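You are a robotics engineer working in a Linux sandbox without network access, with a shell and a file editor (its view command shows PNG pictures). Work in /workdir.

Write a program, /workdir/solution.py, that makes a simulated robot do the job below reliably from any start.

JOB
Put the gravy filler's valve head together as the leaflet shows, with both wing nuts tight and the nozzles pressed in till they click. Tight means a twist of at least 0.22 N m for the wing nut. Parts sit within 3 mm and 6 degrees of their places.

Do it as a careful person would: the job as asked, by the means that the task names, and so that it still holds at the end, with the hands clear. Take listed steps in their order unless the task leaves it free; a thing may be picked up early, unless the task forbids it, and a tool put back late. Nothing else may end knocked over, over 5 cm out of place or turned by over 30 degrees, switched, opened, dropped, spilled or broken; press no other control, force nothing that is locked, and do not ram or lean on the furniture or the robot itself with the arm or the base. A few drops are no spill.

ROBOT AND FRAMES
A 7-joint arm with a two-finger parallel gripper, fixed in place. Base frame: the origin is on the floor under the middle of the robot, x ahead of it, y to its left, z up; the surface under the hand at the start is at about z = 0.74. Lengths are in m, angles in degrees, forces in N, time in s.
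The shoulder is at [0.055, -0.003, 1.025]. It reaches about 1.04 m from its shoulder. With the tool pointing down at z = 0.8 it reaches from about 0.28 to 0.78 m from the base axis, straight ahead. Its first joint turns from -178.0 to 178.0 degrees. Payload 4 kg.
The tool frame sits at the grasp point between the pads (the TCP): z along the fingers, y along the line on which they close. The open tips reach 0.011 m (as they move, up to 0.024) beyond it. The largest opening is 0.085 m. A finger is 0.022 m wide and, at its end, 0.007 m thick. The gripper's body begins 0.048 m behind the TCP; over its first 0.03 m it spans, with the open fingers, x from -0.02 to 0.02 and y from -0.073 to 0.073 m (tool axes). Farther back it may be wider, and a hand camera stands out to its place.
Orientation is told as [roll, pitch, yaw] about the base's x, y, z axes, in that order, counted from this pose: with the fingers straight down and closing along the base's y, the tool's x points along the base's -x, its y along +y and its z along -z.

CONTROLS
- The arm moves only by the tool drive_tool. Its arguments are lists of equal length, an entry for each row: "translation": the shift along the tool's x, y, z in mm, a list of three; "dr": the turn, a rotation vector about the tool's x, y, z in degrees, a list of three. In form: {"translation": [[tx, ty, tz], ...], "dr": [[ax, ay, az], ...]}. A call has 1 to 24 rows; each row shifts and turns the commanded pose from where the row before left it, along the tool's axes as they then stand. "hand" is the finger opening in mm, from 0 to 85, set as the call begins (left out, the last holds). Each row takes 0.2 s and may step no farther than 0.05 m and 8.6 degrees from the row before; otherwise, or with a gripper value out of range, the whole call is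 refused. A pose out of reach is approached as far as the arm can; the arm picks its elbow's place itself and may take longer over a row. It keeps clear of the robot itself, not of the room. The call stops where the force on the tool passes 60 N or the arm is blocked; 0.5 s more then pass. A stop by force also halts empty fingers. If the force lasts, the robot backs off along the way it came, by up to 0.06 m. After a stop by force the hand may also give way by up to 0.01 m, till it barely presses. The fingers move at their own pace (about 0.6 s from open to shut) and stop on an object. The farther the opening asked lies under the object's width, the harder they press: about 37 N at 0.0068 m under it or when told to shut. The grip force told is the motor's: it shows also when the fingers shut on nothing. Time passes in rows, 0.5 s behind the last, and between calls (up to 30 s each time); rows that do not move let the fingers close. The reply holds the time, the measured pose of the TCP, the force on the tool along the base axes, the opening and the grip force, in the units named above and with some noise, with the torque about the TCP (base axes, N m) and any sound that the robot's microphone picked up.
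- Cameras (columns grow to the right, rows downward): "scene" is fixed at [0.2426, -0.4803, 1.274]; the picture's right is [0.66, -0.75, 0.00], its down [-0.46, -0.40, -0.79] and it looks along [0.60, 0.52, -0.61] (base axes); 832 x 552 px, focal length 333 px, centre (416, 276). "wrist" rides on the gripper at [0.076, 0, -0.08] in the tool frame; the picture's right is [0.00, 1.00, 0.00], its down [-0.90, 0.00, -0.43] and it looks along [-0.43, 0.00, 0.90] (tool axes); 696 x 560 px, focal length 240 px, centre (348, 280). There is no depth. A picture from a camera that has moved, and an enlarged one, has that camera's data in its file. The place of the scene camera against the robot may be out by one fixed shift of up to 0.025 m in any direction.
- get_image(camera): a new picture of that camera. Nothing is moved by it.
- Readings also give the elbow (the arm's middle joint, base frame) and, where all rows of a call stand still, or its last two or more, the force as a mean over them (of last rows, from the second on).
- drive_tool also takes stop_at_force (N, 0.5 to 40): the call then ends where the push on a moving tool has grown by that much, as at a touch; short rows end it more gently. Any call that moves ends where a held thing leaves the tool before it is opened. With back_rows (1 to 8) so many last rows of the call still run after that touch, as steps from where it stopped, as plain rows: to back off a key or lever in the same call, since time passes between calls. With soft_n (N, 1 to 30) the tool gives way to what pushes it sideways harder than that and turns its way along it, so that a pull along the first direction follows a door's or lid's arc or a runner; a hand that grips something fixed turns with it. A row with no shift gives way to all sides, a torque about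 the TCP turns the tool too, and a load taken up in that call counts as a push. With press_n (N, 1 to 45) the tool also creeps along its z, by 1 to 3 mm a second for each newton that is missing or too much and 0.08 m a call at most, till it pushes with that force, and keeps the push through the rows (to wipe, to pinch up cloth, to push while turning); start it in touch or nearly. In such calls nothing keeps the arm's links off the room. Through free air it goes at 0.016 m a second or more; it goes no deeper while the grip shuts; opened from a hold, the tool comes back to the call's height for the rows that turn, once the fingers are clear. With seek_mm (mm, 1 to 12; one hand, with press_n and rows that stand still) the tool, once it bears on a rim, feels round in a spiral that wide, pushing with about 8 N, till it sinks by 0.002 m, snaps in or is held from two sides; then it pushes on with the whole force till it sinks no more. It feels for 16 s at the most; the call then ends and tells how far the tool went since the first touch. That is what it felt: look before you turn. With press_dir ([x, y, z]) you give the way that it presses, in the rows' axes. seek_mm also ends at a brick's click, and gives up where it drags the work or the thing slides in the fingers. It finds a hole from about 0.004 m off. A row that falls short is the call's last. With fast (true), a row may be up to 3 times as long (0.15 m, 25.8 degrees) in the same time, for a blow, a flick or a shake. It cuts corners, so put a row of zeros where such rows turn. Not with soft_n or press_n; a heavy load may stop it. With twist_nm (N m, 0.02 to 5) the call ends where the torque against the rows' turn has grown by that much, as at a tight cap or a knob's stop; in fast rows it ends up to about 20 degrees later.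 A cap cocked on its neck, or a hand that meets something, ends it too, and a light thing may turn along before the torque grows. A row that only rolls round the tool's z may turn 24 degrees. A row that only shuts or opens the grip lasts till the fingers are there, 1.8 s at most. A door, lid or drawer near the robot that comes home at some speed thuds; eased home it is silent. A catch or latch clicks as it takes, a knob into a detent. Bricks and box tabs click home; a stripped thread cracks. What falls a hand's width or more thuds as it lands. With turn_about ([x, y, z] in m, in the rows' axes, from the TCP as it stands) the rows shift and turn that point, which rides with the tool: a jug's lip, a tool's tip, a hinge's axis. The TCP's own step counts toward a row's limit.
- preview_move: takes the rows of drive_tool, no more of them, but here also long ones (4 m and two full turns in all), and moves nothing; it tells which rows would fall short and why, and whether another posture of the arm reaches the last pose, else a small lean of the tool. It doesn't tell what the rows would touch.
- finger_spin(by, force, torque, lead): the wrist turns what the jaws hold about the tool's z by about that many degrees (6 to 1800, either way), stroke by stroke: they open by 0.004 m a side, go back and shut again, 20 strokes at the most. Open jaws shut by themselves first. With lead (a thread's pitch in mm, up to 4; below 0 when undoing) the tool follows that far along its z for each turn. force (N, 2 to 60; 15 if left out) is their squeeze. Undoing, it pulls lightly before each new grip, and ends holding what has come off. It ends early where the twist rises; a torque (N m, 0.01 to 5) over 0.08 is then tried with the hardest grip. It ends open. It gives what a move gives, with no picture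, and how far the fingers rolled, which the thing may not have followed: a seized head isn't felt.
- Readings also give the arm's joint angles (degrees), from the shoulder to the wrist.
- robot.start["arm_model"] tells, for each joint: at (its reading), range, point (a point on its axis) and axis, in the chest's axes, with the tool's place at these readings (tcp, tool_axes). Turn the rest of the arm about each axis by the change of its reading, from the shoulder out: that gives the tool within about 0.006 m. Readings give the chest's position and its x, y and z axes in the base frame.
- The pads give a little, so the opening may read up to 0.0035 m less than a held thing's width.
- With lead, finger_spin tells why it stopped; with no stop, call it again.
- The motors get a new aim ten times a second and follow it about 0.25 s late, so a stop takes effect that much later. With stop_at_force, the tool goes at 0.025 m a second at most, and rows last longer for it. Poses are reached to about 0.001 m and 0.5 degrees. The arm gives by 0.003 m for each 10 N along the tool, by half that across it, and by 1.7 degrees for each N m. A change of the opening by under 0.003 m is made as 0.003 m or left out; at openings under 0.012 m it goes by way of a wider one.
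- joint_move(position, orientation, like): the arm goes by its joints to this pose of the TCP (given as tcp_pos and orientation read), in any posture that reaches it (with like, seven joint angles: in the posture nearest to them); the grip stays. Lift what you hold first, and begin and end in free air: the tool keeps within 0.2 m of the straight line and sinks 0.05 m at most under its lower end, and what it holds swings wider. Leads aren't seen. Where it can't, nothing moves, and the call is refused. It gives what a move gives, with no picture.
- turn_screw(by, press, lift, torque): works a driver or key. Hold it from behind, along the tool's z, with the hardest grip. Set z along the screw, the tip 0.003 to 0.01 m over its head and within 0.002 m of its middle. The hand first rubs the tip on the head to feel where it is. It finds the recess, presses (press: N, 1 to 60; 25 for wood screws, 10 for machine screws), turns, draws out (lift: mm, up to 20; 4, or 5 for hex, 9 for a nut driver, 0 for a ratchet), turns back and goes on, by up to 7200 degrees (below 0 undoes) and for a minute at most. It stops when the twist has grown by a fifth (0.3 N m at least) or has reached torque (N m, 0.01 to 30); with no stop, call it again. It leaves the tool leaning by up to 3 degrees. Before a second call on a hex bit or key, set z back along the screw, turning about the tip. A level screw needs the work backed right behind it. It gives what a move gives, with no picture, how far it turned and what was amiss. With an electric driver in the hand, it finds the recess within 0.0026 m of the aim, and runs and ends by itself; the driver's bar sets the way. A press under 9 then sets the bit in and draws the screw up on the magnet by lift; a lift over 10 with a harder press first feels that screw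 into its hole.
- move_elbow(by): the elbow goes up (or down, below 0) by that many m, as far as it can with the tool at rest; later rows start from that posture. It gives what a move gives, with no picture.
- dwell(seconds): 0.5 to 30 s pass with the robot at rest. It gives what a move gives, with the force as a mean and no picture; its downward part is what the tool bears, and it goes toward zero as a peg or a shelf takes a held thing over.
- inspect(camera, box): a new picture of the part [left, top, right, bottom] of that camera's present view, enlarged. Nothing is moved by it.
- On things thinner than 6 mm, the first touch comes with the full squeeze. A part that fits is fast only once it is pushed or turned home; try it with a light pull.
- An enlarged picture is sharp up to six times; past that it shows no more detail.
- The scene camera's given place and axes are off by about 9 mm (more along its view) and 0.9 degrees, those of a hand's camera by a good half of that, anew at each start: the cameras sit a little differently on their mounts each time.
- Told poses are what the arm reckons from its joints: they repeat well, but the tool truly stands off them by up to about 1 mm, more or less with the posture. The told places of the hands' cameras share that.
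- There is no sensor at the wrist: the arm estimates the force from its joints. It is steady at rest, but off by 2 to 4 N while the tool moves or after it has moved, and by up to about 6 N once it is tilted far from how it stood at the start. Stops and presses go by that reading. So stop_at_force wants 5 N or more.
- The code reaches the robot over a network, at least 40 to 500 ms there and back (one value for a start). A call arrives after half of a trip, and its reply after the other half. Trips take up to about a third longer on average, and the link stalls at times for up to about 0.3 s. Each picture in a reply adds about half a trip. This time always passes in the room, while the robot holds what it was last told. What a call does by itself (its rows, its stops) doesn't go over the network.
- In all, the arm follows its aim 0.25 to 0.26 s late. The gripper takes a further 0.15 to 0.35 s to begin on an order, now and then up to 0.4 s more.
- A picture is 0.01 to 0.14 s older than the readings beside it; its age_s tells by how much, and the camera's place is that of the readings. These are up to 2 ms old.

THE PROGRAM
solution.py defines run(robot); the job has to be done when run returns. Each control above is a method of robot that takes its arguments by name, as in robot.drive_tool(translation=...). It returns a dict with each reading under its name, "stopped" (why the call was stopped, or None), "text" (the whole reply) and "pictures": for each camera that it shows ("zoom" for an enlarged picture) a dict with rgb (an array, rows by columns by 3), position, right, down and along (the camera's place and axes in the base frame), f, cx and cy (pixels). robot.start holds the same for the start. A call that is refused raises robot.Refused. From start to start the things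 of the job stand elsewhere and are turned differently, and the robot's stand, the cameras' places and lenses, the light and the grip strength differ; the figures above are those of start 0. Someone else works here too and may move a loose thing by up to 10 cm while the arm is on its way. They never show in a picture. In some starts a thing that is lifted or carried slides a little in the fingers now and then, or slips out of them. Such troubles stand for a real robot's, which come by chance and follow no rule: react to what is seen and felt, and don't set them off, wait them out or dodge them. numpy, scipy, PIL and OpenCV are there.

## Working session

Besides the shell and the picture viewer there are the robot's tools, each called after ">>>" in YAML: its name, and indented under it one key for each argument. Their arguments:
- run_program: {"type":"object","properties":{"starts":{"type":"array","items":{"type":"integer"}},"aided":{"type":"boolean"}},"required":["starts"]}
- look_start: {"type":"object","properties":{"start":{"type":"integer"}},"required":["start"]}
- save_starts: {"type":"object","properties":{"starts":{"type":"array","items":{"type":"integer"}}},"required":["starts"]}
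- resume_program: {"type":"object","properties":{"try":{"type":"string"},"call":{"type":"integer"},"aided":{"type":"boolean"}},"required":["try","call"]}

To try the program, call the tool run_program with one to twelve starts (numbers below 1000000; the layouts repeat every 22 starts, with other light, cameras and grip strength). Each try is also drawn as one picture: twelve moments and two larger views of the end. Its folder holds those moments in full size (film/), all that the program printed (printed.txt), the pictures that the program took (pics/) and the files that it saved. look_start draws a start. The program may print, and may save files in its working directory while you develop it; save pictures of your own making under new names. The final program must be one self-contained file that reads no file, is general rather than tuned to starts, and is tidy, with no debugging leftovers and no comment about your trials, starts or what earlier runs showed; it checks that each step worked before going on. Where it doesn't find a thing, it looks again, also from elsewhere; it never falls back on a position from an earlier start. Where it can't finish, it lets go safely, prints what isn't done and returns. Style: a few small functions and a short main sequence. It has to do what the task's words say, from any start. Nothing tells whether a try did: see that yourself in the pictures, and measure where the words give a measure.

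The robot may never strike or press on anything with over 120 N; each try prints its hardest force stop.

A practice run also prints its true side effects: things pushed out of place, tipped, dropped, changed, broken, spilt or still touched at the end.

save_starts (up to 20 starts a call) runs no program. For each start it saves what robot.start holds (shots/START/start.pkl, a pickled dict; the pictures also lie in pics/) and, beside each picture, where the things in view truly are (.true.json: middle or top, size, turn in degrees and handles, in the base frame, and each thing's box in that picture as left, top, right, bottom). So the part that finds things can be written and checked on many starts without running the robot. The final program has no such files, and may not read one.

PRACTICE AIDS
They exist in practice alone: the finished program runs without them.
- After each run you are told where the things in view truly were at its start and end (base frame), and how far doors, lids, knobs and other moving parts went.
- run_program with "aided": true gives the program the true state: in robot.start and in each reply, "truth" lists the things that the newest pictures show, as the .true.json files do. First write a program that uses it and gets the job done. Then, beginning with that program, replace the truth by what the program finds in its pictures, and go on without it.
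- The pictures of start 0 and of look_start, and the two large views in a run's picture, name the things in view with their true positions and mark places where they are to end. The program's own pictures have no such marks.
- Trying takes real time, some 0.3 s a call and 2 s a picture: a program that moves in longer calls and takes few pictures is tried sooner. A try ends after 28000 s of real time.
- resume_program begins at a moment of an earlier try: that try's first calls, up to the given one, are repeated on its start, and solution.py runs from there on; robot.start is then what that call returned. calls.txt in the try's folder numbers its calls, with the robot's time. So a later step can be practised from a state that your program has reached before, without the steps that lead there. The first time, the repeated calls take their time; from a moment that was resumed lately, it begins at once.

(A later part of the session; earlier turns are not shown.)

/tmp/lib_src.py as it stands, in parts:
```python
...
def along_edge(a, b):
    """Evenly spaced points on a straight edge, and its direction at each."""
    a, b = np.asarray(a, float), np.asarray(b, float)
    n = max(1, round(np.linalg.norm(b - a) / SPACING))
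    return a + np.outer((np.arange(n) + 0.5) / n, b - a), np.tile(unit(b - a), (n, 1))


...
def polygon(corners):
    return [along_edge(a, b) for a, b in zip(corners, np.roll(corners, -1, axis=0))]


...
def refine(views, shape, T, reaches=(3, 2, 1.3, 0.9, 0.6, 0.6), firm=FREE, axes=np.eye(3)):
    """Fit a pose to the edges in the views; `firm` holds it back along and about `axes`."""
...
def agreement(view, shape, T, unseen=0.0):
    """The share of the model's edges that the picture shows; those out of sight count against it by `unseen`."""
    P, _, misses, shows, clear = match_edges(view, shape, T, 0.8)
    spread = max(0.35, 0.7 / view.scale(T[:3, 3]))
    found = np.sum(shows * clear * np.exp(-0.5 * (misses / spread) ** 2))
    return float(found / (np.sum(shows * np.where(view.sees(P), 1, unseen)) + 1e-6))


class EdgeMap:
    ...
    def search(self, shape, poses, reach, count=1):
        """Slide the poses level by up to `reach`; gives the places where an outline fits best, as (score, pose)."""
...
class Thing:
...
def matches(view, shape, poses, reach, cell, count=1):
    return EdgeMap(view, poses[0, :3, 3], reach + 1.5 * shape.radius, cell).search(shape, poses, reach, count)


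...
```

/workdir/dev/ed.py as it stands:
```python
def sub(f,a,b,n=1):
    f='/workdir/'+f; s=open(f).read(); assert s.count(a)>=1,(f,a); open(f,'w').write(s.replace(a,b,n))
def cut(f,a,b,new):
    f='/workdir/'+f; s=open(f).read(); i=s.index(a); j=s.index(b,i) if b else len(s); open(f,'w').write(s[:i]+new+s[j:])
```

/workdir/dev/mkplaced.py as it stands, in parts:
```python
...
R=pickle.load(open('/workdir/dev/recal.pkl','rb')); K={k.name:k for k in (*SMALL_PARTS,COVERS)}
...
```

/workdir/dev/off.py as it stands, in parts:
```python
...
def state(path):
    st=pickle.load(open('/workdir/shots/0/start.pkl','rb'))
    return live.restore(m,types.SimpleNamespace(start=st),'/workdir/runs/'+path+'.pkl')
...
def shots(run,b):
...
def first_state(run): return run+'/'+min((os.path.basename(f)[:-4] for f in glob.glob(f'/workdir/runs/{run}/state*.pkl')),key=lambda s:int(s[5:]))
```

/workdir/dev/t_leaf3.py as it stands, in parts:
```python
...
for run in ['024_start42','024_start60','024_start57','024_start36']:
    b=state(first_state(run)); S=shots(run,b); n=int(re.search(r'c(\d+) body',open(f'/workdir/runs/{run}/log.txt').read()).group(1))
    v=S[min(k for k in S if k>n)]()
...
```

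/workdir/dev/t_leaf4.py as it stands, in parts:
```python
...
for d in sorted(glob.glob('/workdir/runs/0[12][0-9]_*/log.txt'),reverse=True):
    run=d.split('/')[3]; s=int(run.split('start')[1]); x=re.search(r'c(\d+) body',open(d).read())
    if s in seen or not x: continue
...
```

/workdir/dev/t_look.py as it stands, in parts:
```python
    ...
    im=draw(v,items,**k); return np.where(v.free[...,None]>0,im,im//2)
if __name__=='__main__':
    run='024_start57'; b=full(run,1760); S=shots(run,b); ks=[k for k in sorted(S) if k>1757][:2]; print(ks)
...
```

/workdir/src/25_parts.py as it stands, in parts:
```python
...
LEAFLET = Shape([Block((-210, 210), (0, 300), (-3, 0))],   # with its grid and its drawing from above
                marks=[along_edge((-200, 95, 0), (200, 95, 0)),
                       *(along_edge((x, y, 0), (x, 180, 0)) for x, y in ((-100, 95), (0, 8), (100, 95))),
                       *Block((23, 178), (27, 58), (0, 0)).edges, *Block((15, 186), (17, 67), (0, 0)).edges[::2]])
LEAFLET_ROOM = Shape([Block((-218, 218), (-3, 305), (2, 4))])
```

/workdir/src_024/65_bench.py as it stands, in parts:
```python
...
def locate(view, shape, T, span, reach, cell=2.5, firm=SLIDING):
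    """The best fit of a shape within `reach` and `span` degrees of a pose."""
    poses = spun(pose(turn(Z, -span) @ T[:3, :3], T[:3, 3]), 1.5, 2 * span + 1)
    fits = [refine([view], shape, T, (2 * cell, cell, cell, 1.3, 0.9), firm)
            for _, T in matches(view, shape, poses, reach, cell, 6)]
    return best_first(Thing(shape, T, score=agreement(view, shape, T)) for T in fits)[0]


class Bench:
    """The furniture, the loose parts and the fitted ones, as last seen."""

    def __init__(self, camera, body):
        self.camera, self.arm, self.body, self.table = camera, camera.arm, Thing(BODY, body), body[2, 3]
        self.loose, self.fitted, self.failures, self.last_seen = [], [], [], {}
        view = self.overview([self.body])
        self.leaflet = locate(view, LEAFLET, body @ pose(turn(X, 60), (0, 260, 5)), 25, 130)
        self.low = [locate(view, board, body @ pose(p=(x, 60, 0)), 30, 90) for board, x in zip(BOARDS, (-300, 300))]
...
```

View /workdir/pics/m1.png

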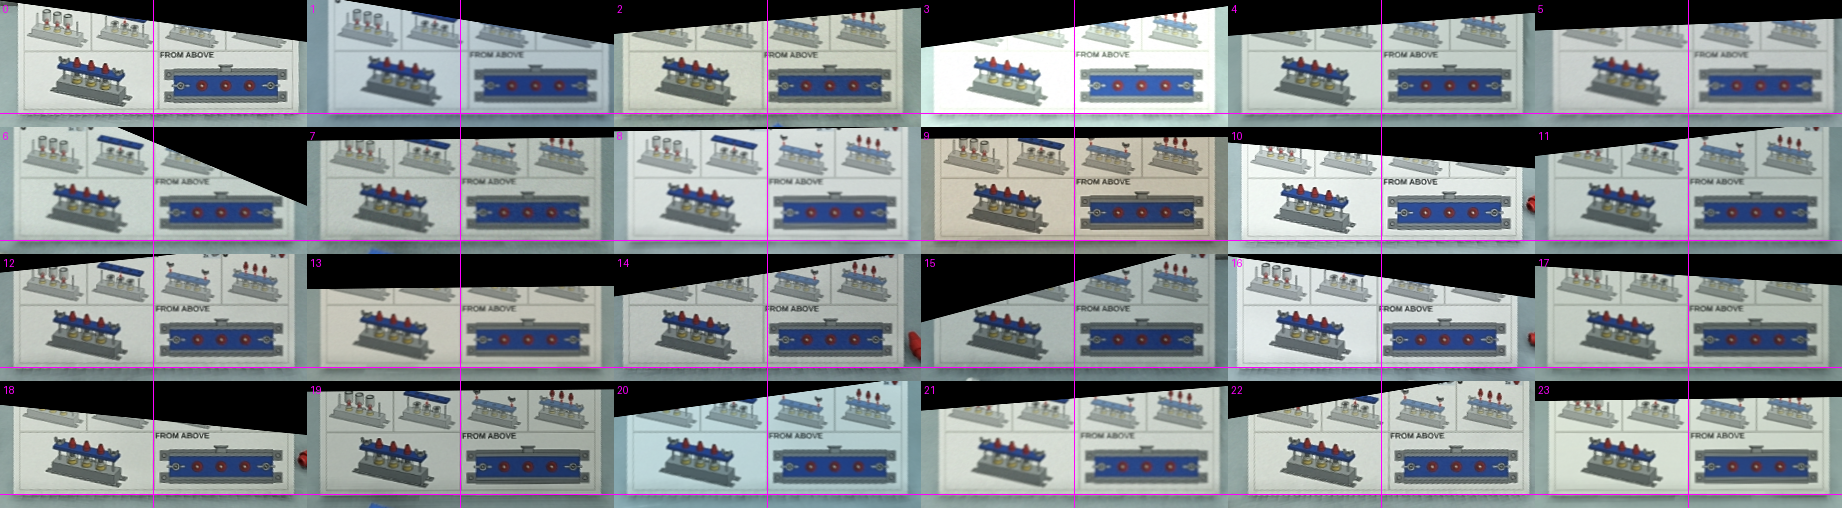

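```bash
cd /workdir && python - <<'EOF'
exec(open('dev/ed.py').read())
cut('src/25_parts.py','                marks=[along_edge((-200','LEAFLET_ROOM','''                marks=[*polygon([(-200, 8, 0), (200, 8, 0), (200, 95, 0), (-200, 95, 0)]),
                       *polygon([(23, 27, 0), (178, 27, 0), (178, 58, 0), (23, 58, 0)]), along_edge((0, 8, 0), (0, 95, 0)),
                       *(along_edge((x, 95, 0), (x, 180, 0)) for x in range(-200, 201, 100))])
''')
EOF
cd dev; OMP_NUM_THREADS=1 python t_leaf4.py
```

```text
024_start60 [-97. 276.] -1 moved 4 [(0.58, 0.42, 0), (0.47, 0.24, 88), (0.45, 0.23, 109), (0.3, 0.17, 226)]
024_start59 [-84. 277.] 8 moved 124 [(0.56, 0.45, 0), (0.44, 0.23, 81), (0.42, 0.23, 97), (0.4, 0.22, 118)]
024_start57 [ 99. 262.] -2 moved 2 [(0.56, 0.39, 0), (0.45, 0.24, 52), (0.4, 0.19, 94), (0.37, 0.21, 117)]
024_start55 [ 46. 263.] -6 moved 0 [(0.57, 0.35, 0), (0.4, 0.21, 50), (0.39, 0.23, 56), (0.36, 0.17, 88)]
024_start54 [-79. 265.] -6 moved 0 [(0.58, 0.48, 0), (0.45, 0.26, 110), (0.43, 0.24, 90), (0.22, 0.2, 80)]
024_start50 [-93. 273.] -2 moved 4 [(0.52, 0.4, 0), (0.41, 0.24, 68), (0.39, 0.22, 93), (0.35, 0.22, 122)]
024_start49 [-77. 269.] 13 moved 10 [(0.52, 0.36, 0), (0.43, 0.21, 68), (0.42, 0.19, 82), (0.41, 0.19, 102)]
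024_start47 [ 27. 244.] 0 moved 0 [(0.55, 0.39, 0), (0.37, 0.21, 49), (0.34, 0.18, 97), (0.24, 0.18, 40)]
024_start42 [ -5. 239.] 0 moved 2 [(0.6, 0.56, 0), (0.34, 0.22, 100), (0.32, 0.26, 57), (0.29, 0.23, 93)]
024_start36 [ 13. 260.] 4 moved 1 [(0.7, 0.51, 0), (0.45, 0.26, 52), (0.44, 0.26, 49), (0.43, 0.21, 98)]
024_start31 [ 22. 228.] 3 moved 4 [(0.51, 0.48, 0), (0.37, 0.25, 51), (0.37, 0.25, 57), (0.3, 0.2, 117)]
024_start26 [  2. 249.] -4 moved 2 [(0.67, 0.55, 0), (0.43, 0.26, 48), (0.42, 0.24, 69), (0.41, 0.23, 99)]
023_start46 [-29. 234.] 3 moved 1 [(0.6, 0.47, 0), (0.41, 0.2, 74), (0.37, 0.2, 91), (0.35, 0.19, 116)]
023_start44 [-35. 272.] -1 moved 5 [(0.65, 0.46, 0), (0.43, 0.25, 55), (0.38, 0.22, 93), (0.36, 0.21, 112)]
023_start39 [ 35. 266.] -2 moved 0 [(0.69, 0.44, 0), (0.45, 0.26, 48), (0.45, 0.26, 51), (0.39, 0.2, 93)]
023_start34 [ 10. 280.] -1 moved 0 [(0.67, 0.44, 0), (0.45, 0.22, 50), (0.38, 0.17, 118), (0.37, 0.2, 99)]
023_start30 [ -1. 237.] 0 moved 95 [(0.41, 0.22, 0), (0.37, 0.42, 92), (0.29, 0.26, 36), (0.29, 0.24, 26)]
023_start29 [ 32. 286.] 5 moved 6 [(0.67, 0.51, 0), (0.45, 0.27, 59), (0.44, 0.25, 50), (0.43, 0.23, 80)]
020_start9 [ 22. 230.] 4 moved 2 [(0.68, 0.44, 0), (0.32, 0.24, 55), (0.31, 0.24, 53), (0.29, 0.19, 96)]
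020_start3 [ 28. 246.] 0 moved 1 [(0.75, 0.51, 0), (0.48, 0.27, 49), (0.45, 0.22, 99), (0.44, 0.24, 75)]
020_start11 [ 47. 264.] -6 moved 2 [(0.68, 0.51, 0), (0.44, 0.28, 53), (0.41, 0.24, 114), (0.41, 0.22, 90)]
020_start10 [-80. 263.] -6 moved 4 [(0.47, 0.42, 0), (0.4, 0.24, 55), (0.39, 0.22, 77), (0.37, 0.22, 93)]
020_start1 [-59. 239.] -3 moved 10 [(0.53, 0.41, 0), (0.39, 0.19, 95), (0.38, 0.21, 55), (0.27, 0.18, 43)]
020_start0 [-35. 272.] -1 moved 5 [(0.7, 0.55, 0), (0.46, 0.26, 54), (0.43, 0.25, 93), (0.42, 0.24, 76)]
```

View /workdir/pics/m1.png

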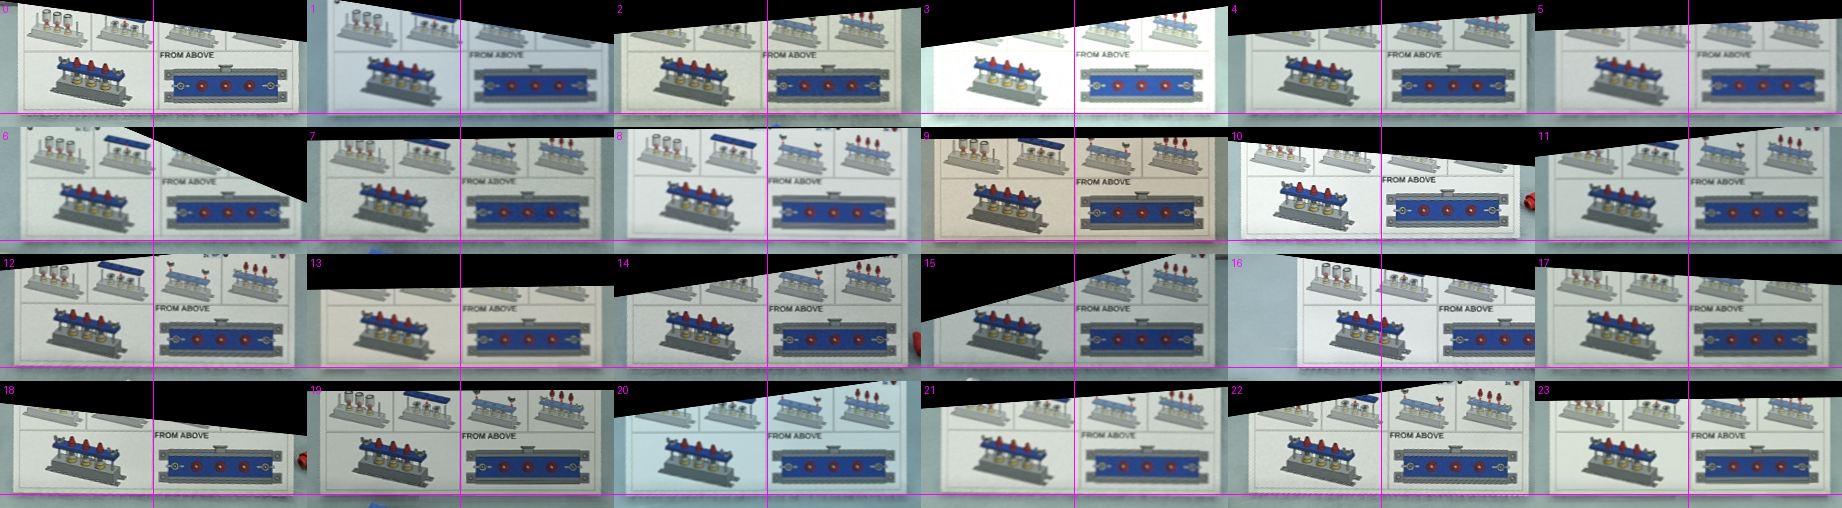

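```bash
cd /workdir && python - <<'EOF'
exec(open('dev/ed.py').read())
cut('src/25_parts.py','                marks=[*polygon([(-200, 8','LEAFLET_ROOM','''                marks=[*(along_edge((a, y, 0), (b, y, 0)) for a, b, y in ((-200, 200, 95), (15, 186, 17), (15, 186, 67))),
                       *(along_edge((x, y, 0), (x, 180, 0)) for x, y in ((-100, 95), (0, 8), (100, 95))),
                       *polygon([(23, 27, 0), (178, 27, 0), (178, 58, 0), (23, 58, 0)])])
''')
cut('src/65_bench.py','    fits = [refine([view], shape, T, (2 * cell','class Bench','''    fits = [(score, refine([view], shape, T, (2 * cell, cell, cell, 1.3, 0.9), firm))
            for score, T in matches(view, shape, poses, reach, cell, 6)]
    _, T = max(((score + agreement(view, shape, T), T) for score, T in fits), key=first)
    return Thing(shape, T, score=agreement(view, shape, T))


''')
EOF
cd dev && cat > t_bench.py <<'EOF'
"replay Bench.__init__ on the recorded pictures"
from t_look import *
def replay(run,sweeps=True):
    b0=state(first_state(run)); S=shots(run,b0); n=int(re.search(r'c(\d+) body',open(f'/workdir/runs/{run}/log.txt').read()).group(1))
    body=b0.body.T; r=[v for k,v in R.items() if k.split('_')[1]==run.split('_')[1]]
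    if r and not b0.arm.offsets.any(): b0.camera.error,b0.arm.offsets,body=r[0]['error'],r[0]['offsets'],r[0]['body']
    it=iter(sorted(k for k in S if k>n)); cam=b0.camera; cam.arm.travel=lambda *a,**k:None; cam.shoot=lambda *a:S[next(it)]()
    m.Bench.sweep=SW if sweeps else lambda *a:None
    return b0,m.Bench(cam,body)
SW=m.Bench.sweep
ALL={}
for d in sorted(glob.glob('/workdir/runs/02[034]_*/log.txt')): ALL[d.split('start')[1]]=d.split('/')[3]
ALL=list(ALL.values())
if __name__=='__main__':
  for run in ALL:
    b0,b=replay(run,False); c=[[p for p in x.loose if p.kind is COVERS][0] for x in (b0,b)]
    print(run,[round(float(gap(x.T,y.T)),1) for x,y in zip((b0.leaflet,*b0.low,c[0]),(b.leaflet,*b.low,c[1]))],[round(x.score,2) for x in (b.leaflet,*b.low,c[1])],flush=True)
EOF
OMP_NUM_THREADS=1 python t_bench.py
```

```text
020_start0 [6.1, 0.4, 0.9, 0.5, 0.7, 0.6] [0.8, 0.87, 0.86, 1.0, 0.58, 0.74]
020_start1 [11.0, 0.3, 1.3, 0.5, 0.8, 0.7] [0.64, 0.83, 0.86, 1.0, 0.59, 0.73]
020_start10 [4.4, 0.8, 1.1, 0.5, 0.6, 0.6] [0.63, 0.84, 0.85, 1.0, 0.45, 0.72]
020_start11 [1.0, 0.9, 0.9, 0.6, 1.1, 1.0] [0.8, 0.86, 0.87, 1.0, 1.0, 0.72]
020_start3 [0.4, 0.9, 0.7, 0.4, 0.8, 0.8] [0.81, 0.9, 0.89, 1.0, 0.56, 0.76]
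020_start9 [1.1, 0.8, 0.6, 0.9, 2.3, 1.1] [0.8, 0.88, 0.89, 1.0, 1.0, 0.75]
024_start26 [2.8, 2.9, 1.1, 1.6, 2.0, 2.3] [0.76, 0.81, 0.87, 1.0, 1.0, 0.75]
023_start29 [7.0, 0.6, 1.0, 0.6, 0.5, 0.3] [0.77, 0.79, 0.86, 1.0, 0.6, 0.73]
023_start30 [3.8, 1.0, 2.0, 1.3, 1.3, 1.3] [0.71, 0.81, 0.85, 1.0, 1.0, 0.74]
024_start31 [2.9, 0.7, 1.1, 0.4, 0.4, 0.4] [0.73, 0.9, 0.88, 1.0, 1.0, 0.72]
023_start34 [1.0, 0.7, 1.3, 0.4, 1.1, 0.6] [0.79, 0.7, 0.81, 1.0, 1.0, 0.73]
024_start36 [0.8, 0.7, 0.9, 1.0, 1.5, 1.2] [0.77, 0.85, 0.86, 1.0, 0.39, 0.7]
023_start39 [6.6, 0.5, 0.2, 0.3, 0.4, 0.4] [0.64, 0.79, 0.85, 1.0, 0.66, 0.74]
024_start42 [0.2, 0.9, 0.8, 0.3, 0.3, 0.4] [0.76, 0.77, 0.86, 1.0, 1.0, 0.72]
023_start44 [6.5, 0.8, 1.1, 0.7, 0.8, 1.0] [0.78, 0.81, 0.82, 1.0, 0.55, 0.75]
023_start46 [0.6, 0.9, 1.1, 0.4, 1.0, 0.5] [0.78, 0.84, 0.87, 1.0, 1.0, 0.74]
024_start47 [0.4, 0.5, 0.5, 0.3, 0.3, 0.6] [0.73, 0.78, 0.81, 1.0, 0.42, 0.73]
024_start49 [2.0, 1.1, 1.6, 0.9, 1.1, 1.1] [0.75, 0.77, 0.78, 1.0, 0.53, 0.69]
024_start50 [1.0, 1.0, 0.5, 0.7, 1.1, 1.0] [0.63, 0.81, 0.82, 1.0, 0.65, 0.72]
024_start54 [1.0, 1.1, 0.5, 0.7, 0.8, 0.7] [0.7, 0.86, 0.89, 1.0, 0.57, 0.76]
024_start55 [1.6, 1.5, 1.8, 1.6, 1.7, 1.7] [0.72, 0.84, 0.85, 1.0, 1.0, 0.51]
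024_start57 [5.2, 4.6, 2.9, 3.9, 4.0, 4.1] [0.64, 0.78, 0.77, 1.0, 0.5, 0.71]
024_start59 [127.7, 1.8, 1.8, 1.7, 2.3, 2.1] [0.78, 0.85, 0.83, 1.0, 0.67, 0.73]
024_start60 [3.9, 0.6, 0.5, 0.3, 0.5, 0.6] [0.65, 0.82, 0.81, 1.0, 1.0, 0.72]
```

```bash
cd /workdir && wc -l src/*.py && cat src/80_moves.py
```

```text
   86 src/10_geometry.py
  143 src/20_shapes.py
   34 src/25_parts.py
  127 src/30_vision.py
   49 src/35_search.py
  238 src/40_things.py
  146 src/50_arm.py
   84 src/52_hand.py
   70 src/60_body.py
  150 src/65_bench.py
  219 src/70_plan.py
  184 src/80_moves.py
  109 src/85_nuts.py
   57 src/90_main.py
 1696 total


# ---------------------------------------------------------------- handling parts

def close_up(camera, T, shape):
    """A picture filled by a part at T, from where the hand is."""
    far = gap(camera.arm.T @ camera.mount, T)
    return camera.shoot(T[:3, 3], np.clip(far / (1.2 * shape.radius + 18), 1, 6))


def take(bench, grip, start):
    """Pick up the part that was seen at the start of a move; gives its pose in the tool's frame, or None."""
    arm, kind = bench.arm, grip.kind
    out = way_out(start.T @ grip.G)
    if arm.travel(shifted(start.T @ grip.G, HOVER * out), hand=start.opening):
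        return None
    view = close_up(bench.camera, start.T, kind.shape)
    T = refine([view], kind.shape, start.T, (2, 1.3, 0.9, 0.6), (10, 10, 60, 1e5, 1e5, 1e4))
    if agreement(view, kind.shape, T) < 0.25:
        return None
    tool = T @ grip.G
    if not (arm.ease(shifted(tool, 12 * out)) or arm.ease(tool, 3, 8)) or gap(arm.T, tool) < 2:
        hold = shifted(inv(grip.G), (inv(arm.T) @ tool)[:3, 3] * (1, 0, 1))
        arm.grip(grip.waist.width - 9)
        if abs(arm.width - grip.waist.width) < 2.5 and not arm.go(shifted(arm.aim, HOVER * out), stride=5, stop_at_force=20):
            return hold
    arm.grip(start.opening)
    arm.go(shifted(tool, HOVER * out))


SURE = 0.45
SLIDES = list(itertools.product((0, -5, 5, -10, 10), (0, -4, 4, 8), (0, -13, 13, -26, 26)))   # along x and z, and in pitch


def in_hand(bench, kind, hold):
    """The held part's pose in the tool's frame as the camera shows it, or None.

    In doubt a second picture is taken before another background, to tell the part's edges from the rest."""
    arm, here = bench.arm, bench.arm.aim
    view = close_up(bench.camera, arm.T @ hold, kind.shape)

    def fit(x, z, pitch):
        guess = view.tool @ pose(turn(Y, pitch) @ hold[:3, :3], hold[:3, 3] + (x, 0, z))
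        T = refine([view], kind.shape, guess, firm=(1, 3, 1, 1e6, 100, 1e6), axes=view.tool[:3, :3])
        return agreement(view, kind.shape, T), T

    score, T = fit(0, 0, 0)
    if score < SURE:
        arm.go(raised(here, 30), shifted(here, polar(20, heading(bench.body.p) + 45, 30)))
        view.keep_shared(close_up(bench.camera, arm.T @ hold, kind.shape))
        arm.go(raised(here, 30), here)
        (score, T), slid = fit(0, 0, 0), max((fit(*slide) for slide in SLIDES), key=first)
        score, T = slid if slid[0] > score + 0.06 else (score, T)
    seen = inv(view.tool) @ T
    seen[1, 3] = hold[1, 3]
    return None if score < 0.2 or not arm.holding() else seen if apart(seen, hold) > 4 else blend(hold, seen, 0.5)


def let_go(arm, opening):
    """Stop pressing, open the fingers and rise."""
    arm.go(arm.T)
    arm.grip(opening)
    arm.go(raised(arm.aim, HOVER), stride=15)


def set_down(bench, hold, end):
    """Lower the held part onto the table at the end of a move and let go of it; tells whether it got there."""
    arm, tool = bench.arm, end.T @ inv(hold)
    if arm.travel(raised(tool, HOVER)):
        return False
    arm.ease(raised(tool, 8)) or arm.ease(raised(tool, -3), 1.5, 5)
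    let_go(arm, end.opening)
    return True


def insert(bench, kind, hold, end):
    """Slide the held part down into its place, feeling for it if it catches; tells whether it got there."""
    arm, tool = bench.arm, end.T @ inv(hold)

    def short():
        return arm.T[2, 3] - tool[2, 3]

    arm.ease(raised(tool, kind.entry + 5)) or arm.ease(raised(tool, -1.5), 1.5, 6)
    if 1.5 < short() < kind.entry + 3:
        arm.go(arm.aim, press_n=10, seek_mm=4, press_dir=(-Z @ arm.T[:3, :3]).tolist())
    return short() < 1.5


def in_place(bench, kind, T):
    """Whether the camera, from where the hand is, shows such a part at T."""
    view = close_up(bench.camera, T, kind.shape)
    seen = refine([view], kind.shape, T, (1.3, 0.9, 0.6), (1, 1, 5, 1e3, 1e3, 100))
    return agreement(view, kind.shape, seen) > 0.25 and gap(seen, T) < 3


def drag(bench, part):
    """Push or draw a part out into the open with the shut fingers."""
    arm, way = bench.arm, drag_plan(bench, part)
    bench.failures.append(way[0] if way else part.T)
    if way and not arm.travel(raised(way[0], HOVER), hand=0):
        arm.ease(raised(way[0], 25)) or arm.ease(way[0], 2, 9)
        arm.go(shifted(arm.aim, way[1]), stride=4, stop_at_force=25)
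        arm.go(raised(arm.aim, HOVER), stride=15)
        part.T = shifted(part.T, 0.6 * way[1])


def sags(bench, hold):
    """Whether the held cover hangs askew in the fingers, so that it could sweep the tubes off."""
    seen = in_hand(bench, COVERS, hold)
    return seen is None or angle(seen[:3, 0], hold[:3, 0]) > 10


def deliver(bench, move, hold):
    """Carry the held part over its place, look at it and put it in; tells whether it got there."""
    arm, kind = bench.arm, move.grip.kind
    if kind is COVERS and sags(bench, hold) or arm.travel(raised(move.end.T @ inv(hold), HOVER)):
        return False
    seen = in_hand(bench, kind, hold)
    return seen is not None and insert(bench, kind, seen, move.end)


def way_back(bench, part, move, places):
    """Where to set down a held part that didn't get into its place: on a free spot, else where it came from."""
    reliefs = bench.reliefs(part)
    poses, costs = parking(bench, part, places, reliefs)
    end = roomiest(move.grip, poses, strain(poses @ move.grip.G) + costs, reliefs)
    return end if end.cost < np.inf else move.start


def advance(bench, part, places):
    """Bring a part into one of the places, or a step nearer to it; tells whether it is seen in a place."""
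    arm, move = bench.arm, next_move(bench, part, places)
    if move.cost == np.inf:
        return drag(bench, part)
    hold, end = take(bench, move.grip, move.start), move.end
    if hold is None:
        bench.failures.append(move.start.T @ move.grip.G)
        return False
    if any(gap(T, end.T) < 1 for T in places):
        if deliver(bench, move, hold):
            let_go(arm, end.opening)
            part.T = end.T
            return in_place(bench, part.kind, end.T)
        arm.upset, end = True, way_back(bench, part, move, places)
    for stop in (end, move.start):
        if arm.holding() and set_down(bench, hold, stop):
            part.T = stop.T
            return False
    part.T = arm.T @ hold
    arm.put_down()
    return False


def fills(part, place):
    return gap(part.T, place) < 2.5 and angle(part.T[:3, 2], Z) % (172 if part.kind.reversible else 360) < 8


def fit(bench, kind, places):
    """Find a part of this kind and bring it into one of these places, or nearer to it."""
    part = bench.find(kind)
    if any(fills(part, T) for T in places) or advance(bench, part, places):
        bench.loose.remove(part)
        bench.fitted.append(part)
    else:
        bench.last_seen[kind] = part.p


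def review(bench):
    """After a mishap, look at the uppermost of the fitted parts, and count those that are gone as loose again."""
    for i, part in reversed(list(enumerate(bench.fitted))):
        if not part.fast and not any(later.kind is COVERS or spacing(later.p, part.p) < 5 for later in bench.fitted[i + 1:]):
            bench.arm.travel(hand_pose(heading(part.p), 0, np.r_[part.p[:2], CARRY]), hand=85)
            if not in_place(bench, part.kind, part.T):
                bench.unfit(part)
    bench.arm.upset = False


def right_cover(bench):
    """If the cover has slid off its stand, lay it back while no tubes are in the hand's way."""
    for _ in range(5):
        cover = bench.find(COVERS)
        if cover.p[2] > bench.table + 15.5:
            return
        advance(bench, cover, [])
```

```bash
cd /workdir && cat src/65_bench.py src/90_main.py src/85_nuts.py
```

```text
# ---------------------------------------------------------------- what lies where

# In the body's frame: the middles of the pictures that cover the bench, and of the spots in each.
TILES = np.array([(u, v, 15) for u in range(-475, 476, 190) for v in (-190, -30, 130, 290)[::(-1) ** (u % 4 // 2)]])
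SPOTS = np.array([(u, v, 0) for u in (-63, 0, 63) for v in (-54, 0, 54)])

# From roomy to tight: the gap beside a part for each finger, the gap kept to other things, and the cost.
FITS = [(6, 5, 0.0), (4, 3, 0.5), (3, 2, 1.2), (2, 1, 2.5)]


def spacing(a, b):
    """Level distance between points."""
    return np.linalg.norm((np.asarray(a) - b)[..., :2], axis=-1)


def locate(view, shape, T, span, reach, cell=2.5, firm=SLIDING):
    """The best fit of a shape within `reach` and `span` degrees of a pose."""
    poses = spun(pose(turn(Z, -span) @ T[:3, :3], T[:3, 3]), 1.5, 2 * span + 1)
    fits = [(score, refine([view], shape, T, (2 * cell, cell, cell, 1.3, 0.9), firm))
            for score, T in matches(view, shape, poses, reach, cell, 6)]
    _, T = max(((score + agreement(view, shape, T), T) for score, T in fits), key=first)
    return Thing(shape, T, score=agreement(view, shape, T))


class Bench:
    """The furniture, the loose parts and the fitted ones, as last seen."""

    def __init__(self, camera, body):
        self.camera, self.arm, self.body, self.table = camera, camera.arm, Thing(BODY, body), body[2, 3]
        self.loose, self.fitted, self.failures, self.last_seen = [], [], [], {}
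        view = self.overview([self.body])
        self.leaflet = locate(view, LEAFLET, body @ pose(turn(X, 60), (0, 260, 5)), 25, 130)
        self.low = [locate(view, board, body @ pose(p=(x, 60, 0)), 30, 90) for board, x in zip(BOARDS, (-300, 300))]
        self.low.append(Thing(MOUNTING, body))
        self.low.append(self.find_rest(*self.find_cover()))
        for tile in TILES:
            self.sweep(tile)

    def overview(self, masks):
        T, point = overview(self.camera, heading(self.body.p))
        self.arm.travel(T, hand=85)
        view = self.camera.shoot(point, 1)
        hide([view], masks)
        return view

    def relief(self, margin=1, leaving=()):
        things = [self.body, Thing(LEAFLET_ROOM, self.leaflet.T), *self.low, *self.fitted,
                  *(part for part in self.loose if part.score > 0.3)]
        return Relief(self.table, [thing for thing in things if thing not in leaving], margin)

    def reliefs(self, part):
        return [self.relief(margin, [part]) for _, margin, _ in FITS]

    def those(self, kind):
        return [part for part in self.fitted if part.kind is kind]

    def unfit(self, part):
        """Count a part as loose again."""
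        self.fitted.remove(part)
        self.loose.append(part)

    def small(self):
        return [part for part in self.loose if part.kind is not COVERS]

    def find_cover(self):
        """The cover, and the close views that show it. It is sought near its stand, on the body, and farther off."""
        for y, z, span, reach in ((140, 18, 40, 100), (0, 100, 15, 40), (140, 18, 90, 200), (140, 18, 90, 300)):
            masks = [self.body, *self.fitted] if y else []
            T = locate(self.overview(masks), COVER, self.body.T @ pose(p=(0, y, z)), span, reach, firm=RESTING).T
            views = [picture(self.camera, T[:3, 3], 290, 2.0, aside) for aside in (-65, 65)]
            hide(views, masks)
            T = polished(views, COVERS, locate(views[0], COVER, T, 6, 15, 1.5, FREE).T)
            cover = Thing(COVER, T, COVERS, likeness(views, COVERS, T))
            if cover.score > 0.35:
                self.loose = [*self.small(), cover]
                return cover, views
        raise Trouble("the cover is not to be seen")

    def find_rest(self, cover, views):
        """The stand under the cover. What shows of it is told from shadows by its colour."""
        view = views[0]
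        hide([view], [cover, self.leaflet, *self.low], 2)
        view.log, view.slopes = view.log - view.log.mean(2, keepdims=True), {}
        under = pose(turn(Z, heading(cover.T[:3, 0])), np.r_[cover.p[:2], self.table])
        rest = locate(view, REST, under, 45, 100, 1.5)
        return rest if rest.score > 0.27 else Thing(REST, under)

    def update(self, views, spots, least, masked):
        """Replace what is known around these spots by the parts that the views show at least so well."""
        tall = [self.body, *self.fitted, *(part for part in self.loose if part.kind is COVERS)]
        for board in self.low[:2]:
            board.T = refine(views, board.shape, board.T, (3, 1.5, 0.9), (2, 2, 1e4, 1e7, 1e7, 3e4))
        hide(views, [self.leaflet] + tall * masked)
        hide_edges(views, self.low + tall)
        kept = [part for part in self.small() if np.abs(part.p - spots)[:, :2].max(1).min() > 29]
        seen = scan(views, self.relief(leaving=self.small()), spots, [part for part in self.small() if part not in kept])
        seen = [part for part in seen if part.score > least
                and not any(other.kind is part.kind and gap(part.T, other.T) < 6 for other in self.fitted)]
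        self.loose = [part for part in self.loose if part.kind is COVERS]
        for part in best_first(seen) + kept:
            if all(spacing(part.p, other.p) > 12 for other in self.small()):
                self.loose.append(part)

    def sweep(self, tile, masked=True):
        view = picture(self.camera, apply(self.body.T, tile), 380, 2.0)
        self.update([view], apply(self.body.T, tile + SPOTS), 0.26, masked)

    def beside(self, point, reach):
        """A point, and the middles of the loose parts near it."""
        return np.array([point, *(part.p for part in self.small() if 25 < spacing(part.p, point) < reach)])

    def look(self, point):
        """See the parts at and beside a point from two sides."""
        views = [picture(self.camera, point, 290, 3.0, aside) for aside in (-65, 65)]
        self.update(views, self.beside(point, 70), 0.35, False)

    def promise(self, part):
        return part.score - 0.2 * sum(spacing(T[:3, 3], part.p) < 35 for T in self.failures)

    def find(self, kind):
        """A loose part of this kind, seen just now. If none is known, the bench is searched anew."""
        if kind is COVERS:
            cover, views = self.find_cover()
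            self.update(views, self.beside(cover.p, 110), 0.35, False)
            return cover
        for offset in ((0, 0, 0), (95, 80, 0), (-95, -80, 0)):
            tiles = list(TILES + offset)
            while tiles:
                while known := [part for part in self.loose if part.kind is kind]:
                    point = max(known, key=self.promise).p
                    self.look(point)
                    for part in best_first(self.loose):
                        if part.kind is kind and spacing(part.p, point) < 25:
                            return part
                    self.last_seen[kind] = point
                tiles.sort(key=lambda tile: spacing(apply(self.body.T, tile), self.last_seen.get(kind, self.body.p)))
                self.sweep(tiles.pop(0), masked=False)
        raise Trouble(f"no {kind.name} is left to be seen")

    def free_spots(self, part):
        """Three roomy places on the table between the robot and the body."""
        relief, chosen = self.relief(leaving=[part]), []
        room = ndimage.distance_transform_edt(relief.map <= self.table + 1)
        spots = apply(self.body.T, [(u, v, 0) for u in range(-420, 421, 20) for v in range(-150, -69, 20)])
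        for spot in sorted(spots, key=lambda p: 0.3 * abs(np.hypot(*p[:2]) - 540) - min(room[relief.cells(p)], 80)):
            if room[relief.cells(spot)] > 35 and all(spacing(spot, other) > 110 for other in chosen):
                chosen.append(spot)
        return chosen[:3]


# ---------------------------------------------------------------- the job

@dataclass(frozen=True)
class Step:
    """A kind of part, its places along the body, the height at which its middle comes to rest, and what makes it fast."""
    kind: Kind
    xs: tuple
    height: float
    fasten: object = None

    def done(self, bench):
        return sum(part.fast or not self.fasten for part in bench.those(self.kind)) == len(self.xs)

    def vacant(self, bench):
        places = [bench.body.T @ pose(p=(x, 0, self.height)) for x in self.xs]
        return [T for T in places if not any(spacing(part.p, T[:3, 3]) < 5 for part in bench.those(self.kind))]


LEAFLET_STEPS = [Step(SEATS, POCKETS, 41), Step(POPPETS, POCKETS, 57), Step(SPRINGS, POCKETS, 74.6),
                 Step(TUBES, POCKETS, 64.5), Step(COVERS, (0,), 95), Step(NUTS, STUDS, 121, tighten),
                 Step(NOZZLES, POCKETS, 120, press_home)]


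def undone(bench):
    return [step for step in LEAFLET_STEPS if bench is None or not step.done(bench)]


def assemble(bench):
    """Work at the first of the leaflet's steps that isn't done, till there is none."""
    tries = collections.Counter()
    while steps := undone(bench):
        step, places = steps[0], steps[0].vacant(bench)
        tries[step, bool(places)] += 1
        if tries[step, bool(places)] > (30 if places else 4):
            raise Trouble(f"a {step.kind.name} won't go home")
        if places:
            fit(bench, step.kind, places)
        else:
            step.fasten(bench, bench.those(step.kind))
        if bench.arm.upset:
            review(bench)


def run(robot):
    arm, bench = Arm(robot), None
    try:
        camera = Camera(arm)
        bench = Bench(camera, calibrate(camera, find_body(camera)))
        right_cover(bench)
        assemble(bench)
        print("The valve head is together: the wing nuts are tight and the nozzles are home.")
    except (Trouble, robot.Refused) as trouble:
        print(f"Stopped: {trouble}. Steps not done:", ", ".join(step.kind.name for step in undone(bench)))
    arm.put_down()
    arm.go(aloft(raised(arm.aim, 2 * HOVER)))


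# ---------------------------------------------------------------- the wing nuts

PITCH = 1.25     # of the studs' thread
TWIST = 0.5      # N m at which a nut counts as tight, with a margin for the reading's noise
HUB, SPAN = 18.7, 56.0   # across a nut's hub, and an opening that clears its wings


def over_nut(nut, yaw):
    """The tool pointing down with its camera toward `yaw` and its fingertips beside a nut's hub."""
    return hand_pose(yaw, 0, nut.p + (fingertip(HUB) - 8) * Z)


def wrist_for(nut):
    """The last joint's angle that lines the pads up with a nut's wings and leaves room for a stroke."""
    return (heading(nut.T[:3, 0]) - heading(nut.p) + 60) % 180 - 60


def gauge(bench, nut):
    """See a nut on its stud from both sides of the cover; gives the gap between the two, or None if it is gone."""
    views = []
    for side in (-90, 90):
        bench.arm.travel(raised(over_nut(nut, heading(bench.body.T[:3, 1]) + side), HOVER + 6), hand=85)
        views.append(bench.camera.shoot(nut.p, 2.5))
    fits = [refine(views, NUT, matches(views[0], NUT, spun(pose(p=nut.p + up * Z), 6, 180), 4, 0.7)[0][1],
                   (2, 1.3, 0.9, 0.6, 0.6), (0.1, 0.1, 0.01, 1e3, 1e3, 1)) for up in (-3, 0, 3, 6)]
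    score, T = max(((likeness(views, NUTS, T), T) for T in fits), key=first)
    if score < 0.3:
        return bench.unfit(nut)
    nut.T = T
    hide(views, [nut])
    cover = refine(views, COVER, bench.those(COVERS)[0].T, (2, 1.3, 0.9, 0.6), (1, 1, 0.01, 1e7, 1e7, 1e5))
    return nut.p[2] - cover[2, 3] - 18.5


def screw(arm, nut, degrees, pace):
    """Turn a nut clockwise with its wings between the fingers, `pace` degrees a row; tells whether it went tight."""
    stop = None
    arm.travel(raised(over_nut(nut, heading(nut.p) + wrist_for(nut)), 30), hand=SPAN)
    while degrees > 10 and not stop:
        wrist = wrist_for(nut)
        stroke = min(degrees, wrist + 110, 180)
        arm.roll(posture(arm.aim)[6] - wrist, 23)
        arm.ease(over_nut(nut, heading(nut.p) + wrist))
        arm.grip(HUB - 10)
        arm.go(raised(arm.aim, -1))
        stop = arm.roll(stroke, pace, twist_nm=TWIST)
        turned = wrist - posture(arm.T)[6]
        nut.T = pose(turn(Z, -turned) @ nut.T[:3, :3], nut.p - turned / 360 * PITCH * Z)
        degrees -= stroke
        arm.grip(SPAN)
    arm.go(raised(arm.aim, HOVER))
    return "torque" in str(stop)


def run_down(bench, nut):
    """Spin a nut well onto its stud, but not down to the cover, which it would lever up; tells whether it is there."""
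    for _ in range(5):
        left = gauge(bench, nut)
        if left is None or left < 4.2:
            return left is not None
        screw(bench.arm, nut, 360 * min((left - 2) / PITCH, 4), 23)
    raise Trouble("a wing nut doesn't follow its thread")


def tighten(bench, nuts):
    """Run both nuts down, then turn them in turn, so that the cover stays level, till both are tight on it."""
    if all(run_down(bench, nut) for nut in nuts):
        in_a_row = 0
        for nut in nuts * 12:
            in_a_row = in_a_row + 1 if screw(bench.arm, nut, 240, 5) else 0
            if in_a_row == 4:
                break
        for nut in nuts:
            left = gauge(bench, nut)
            nut.fast = in_a_row == 4 and left is not None and left < 2.2


# ---------------------------------------------------------------- the nozzles

NOZZLE_HOME = 113.0   # the height of its middle above the table


def press(bench, nozzle):
    """Press on a nozzle with the shut fingertips, harder each time, till it clicks or is seen to be home."""
    arm, home = bench.arm, pose(p=np.r_[nozzle.p[:2], bench.table + NOZZLE_HOME])
    tool = hand_pose(heading(nozzle.p), 0, home[:3, 3] + (22 + fingertip(0)) * Z)
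    arm.travel(raised(tool, 20), hand=0)
    clicks = arm.clicks
    for force in (30, 38, 45):
        arm.ease(tool, 2, 6)
        arm.follow([arm.aim] * 10, press_n=force)
        down = arm.T[2, 3] < tool[2, 3] + 2.5
        arm.go(raised(tool, 20), stride=10)
        if down and arm.clicks > clicks:
            break
    else:
        arm.go(raised(tool, HOVER), hand=85)
        if not in_place(bench, NOZZLES, home if down else nozzle.T):
            return bench.unfit(nozzle)
    if down:
        nozzle.T, nozzle.fast = home, True


def press_home(bench, nozzles):
    for nozzle in nozzles:
        if not nozzle.fast:
            press(bench, nozzle)
```

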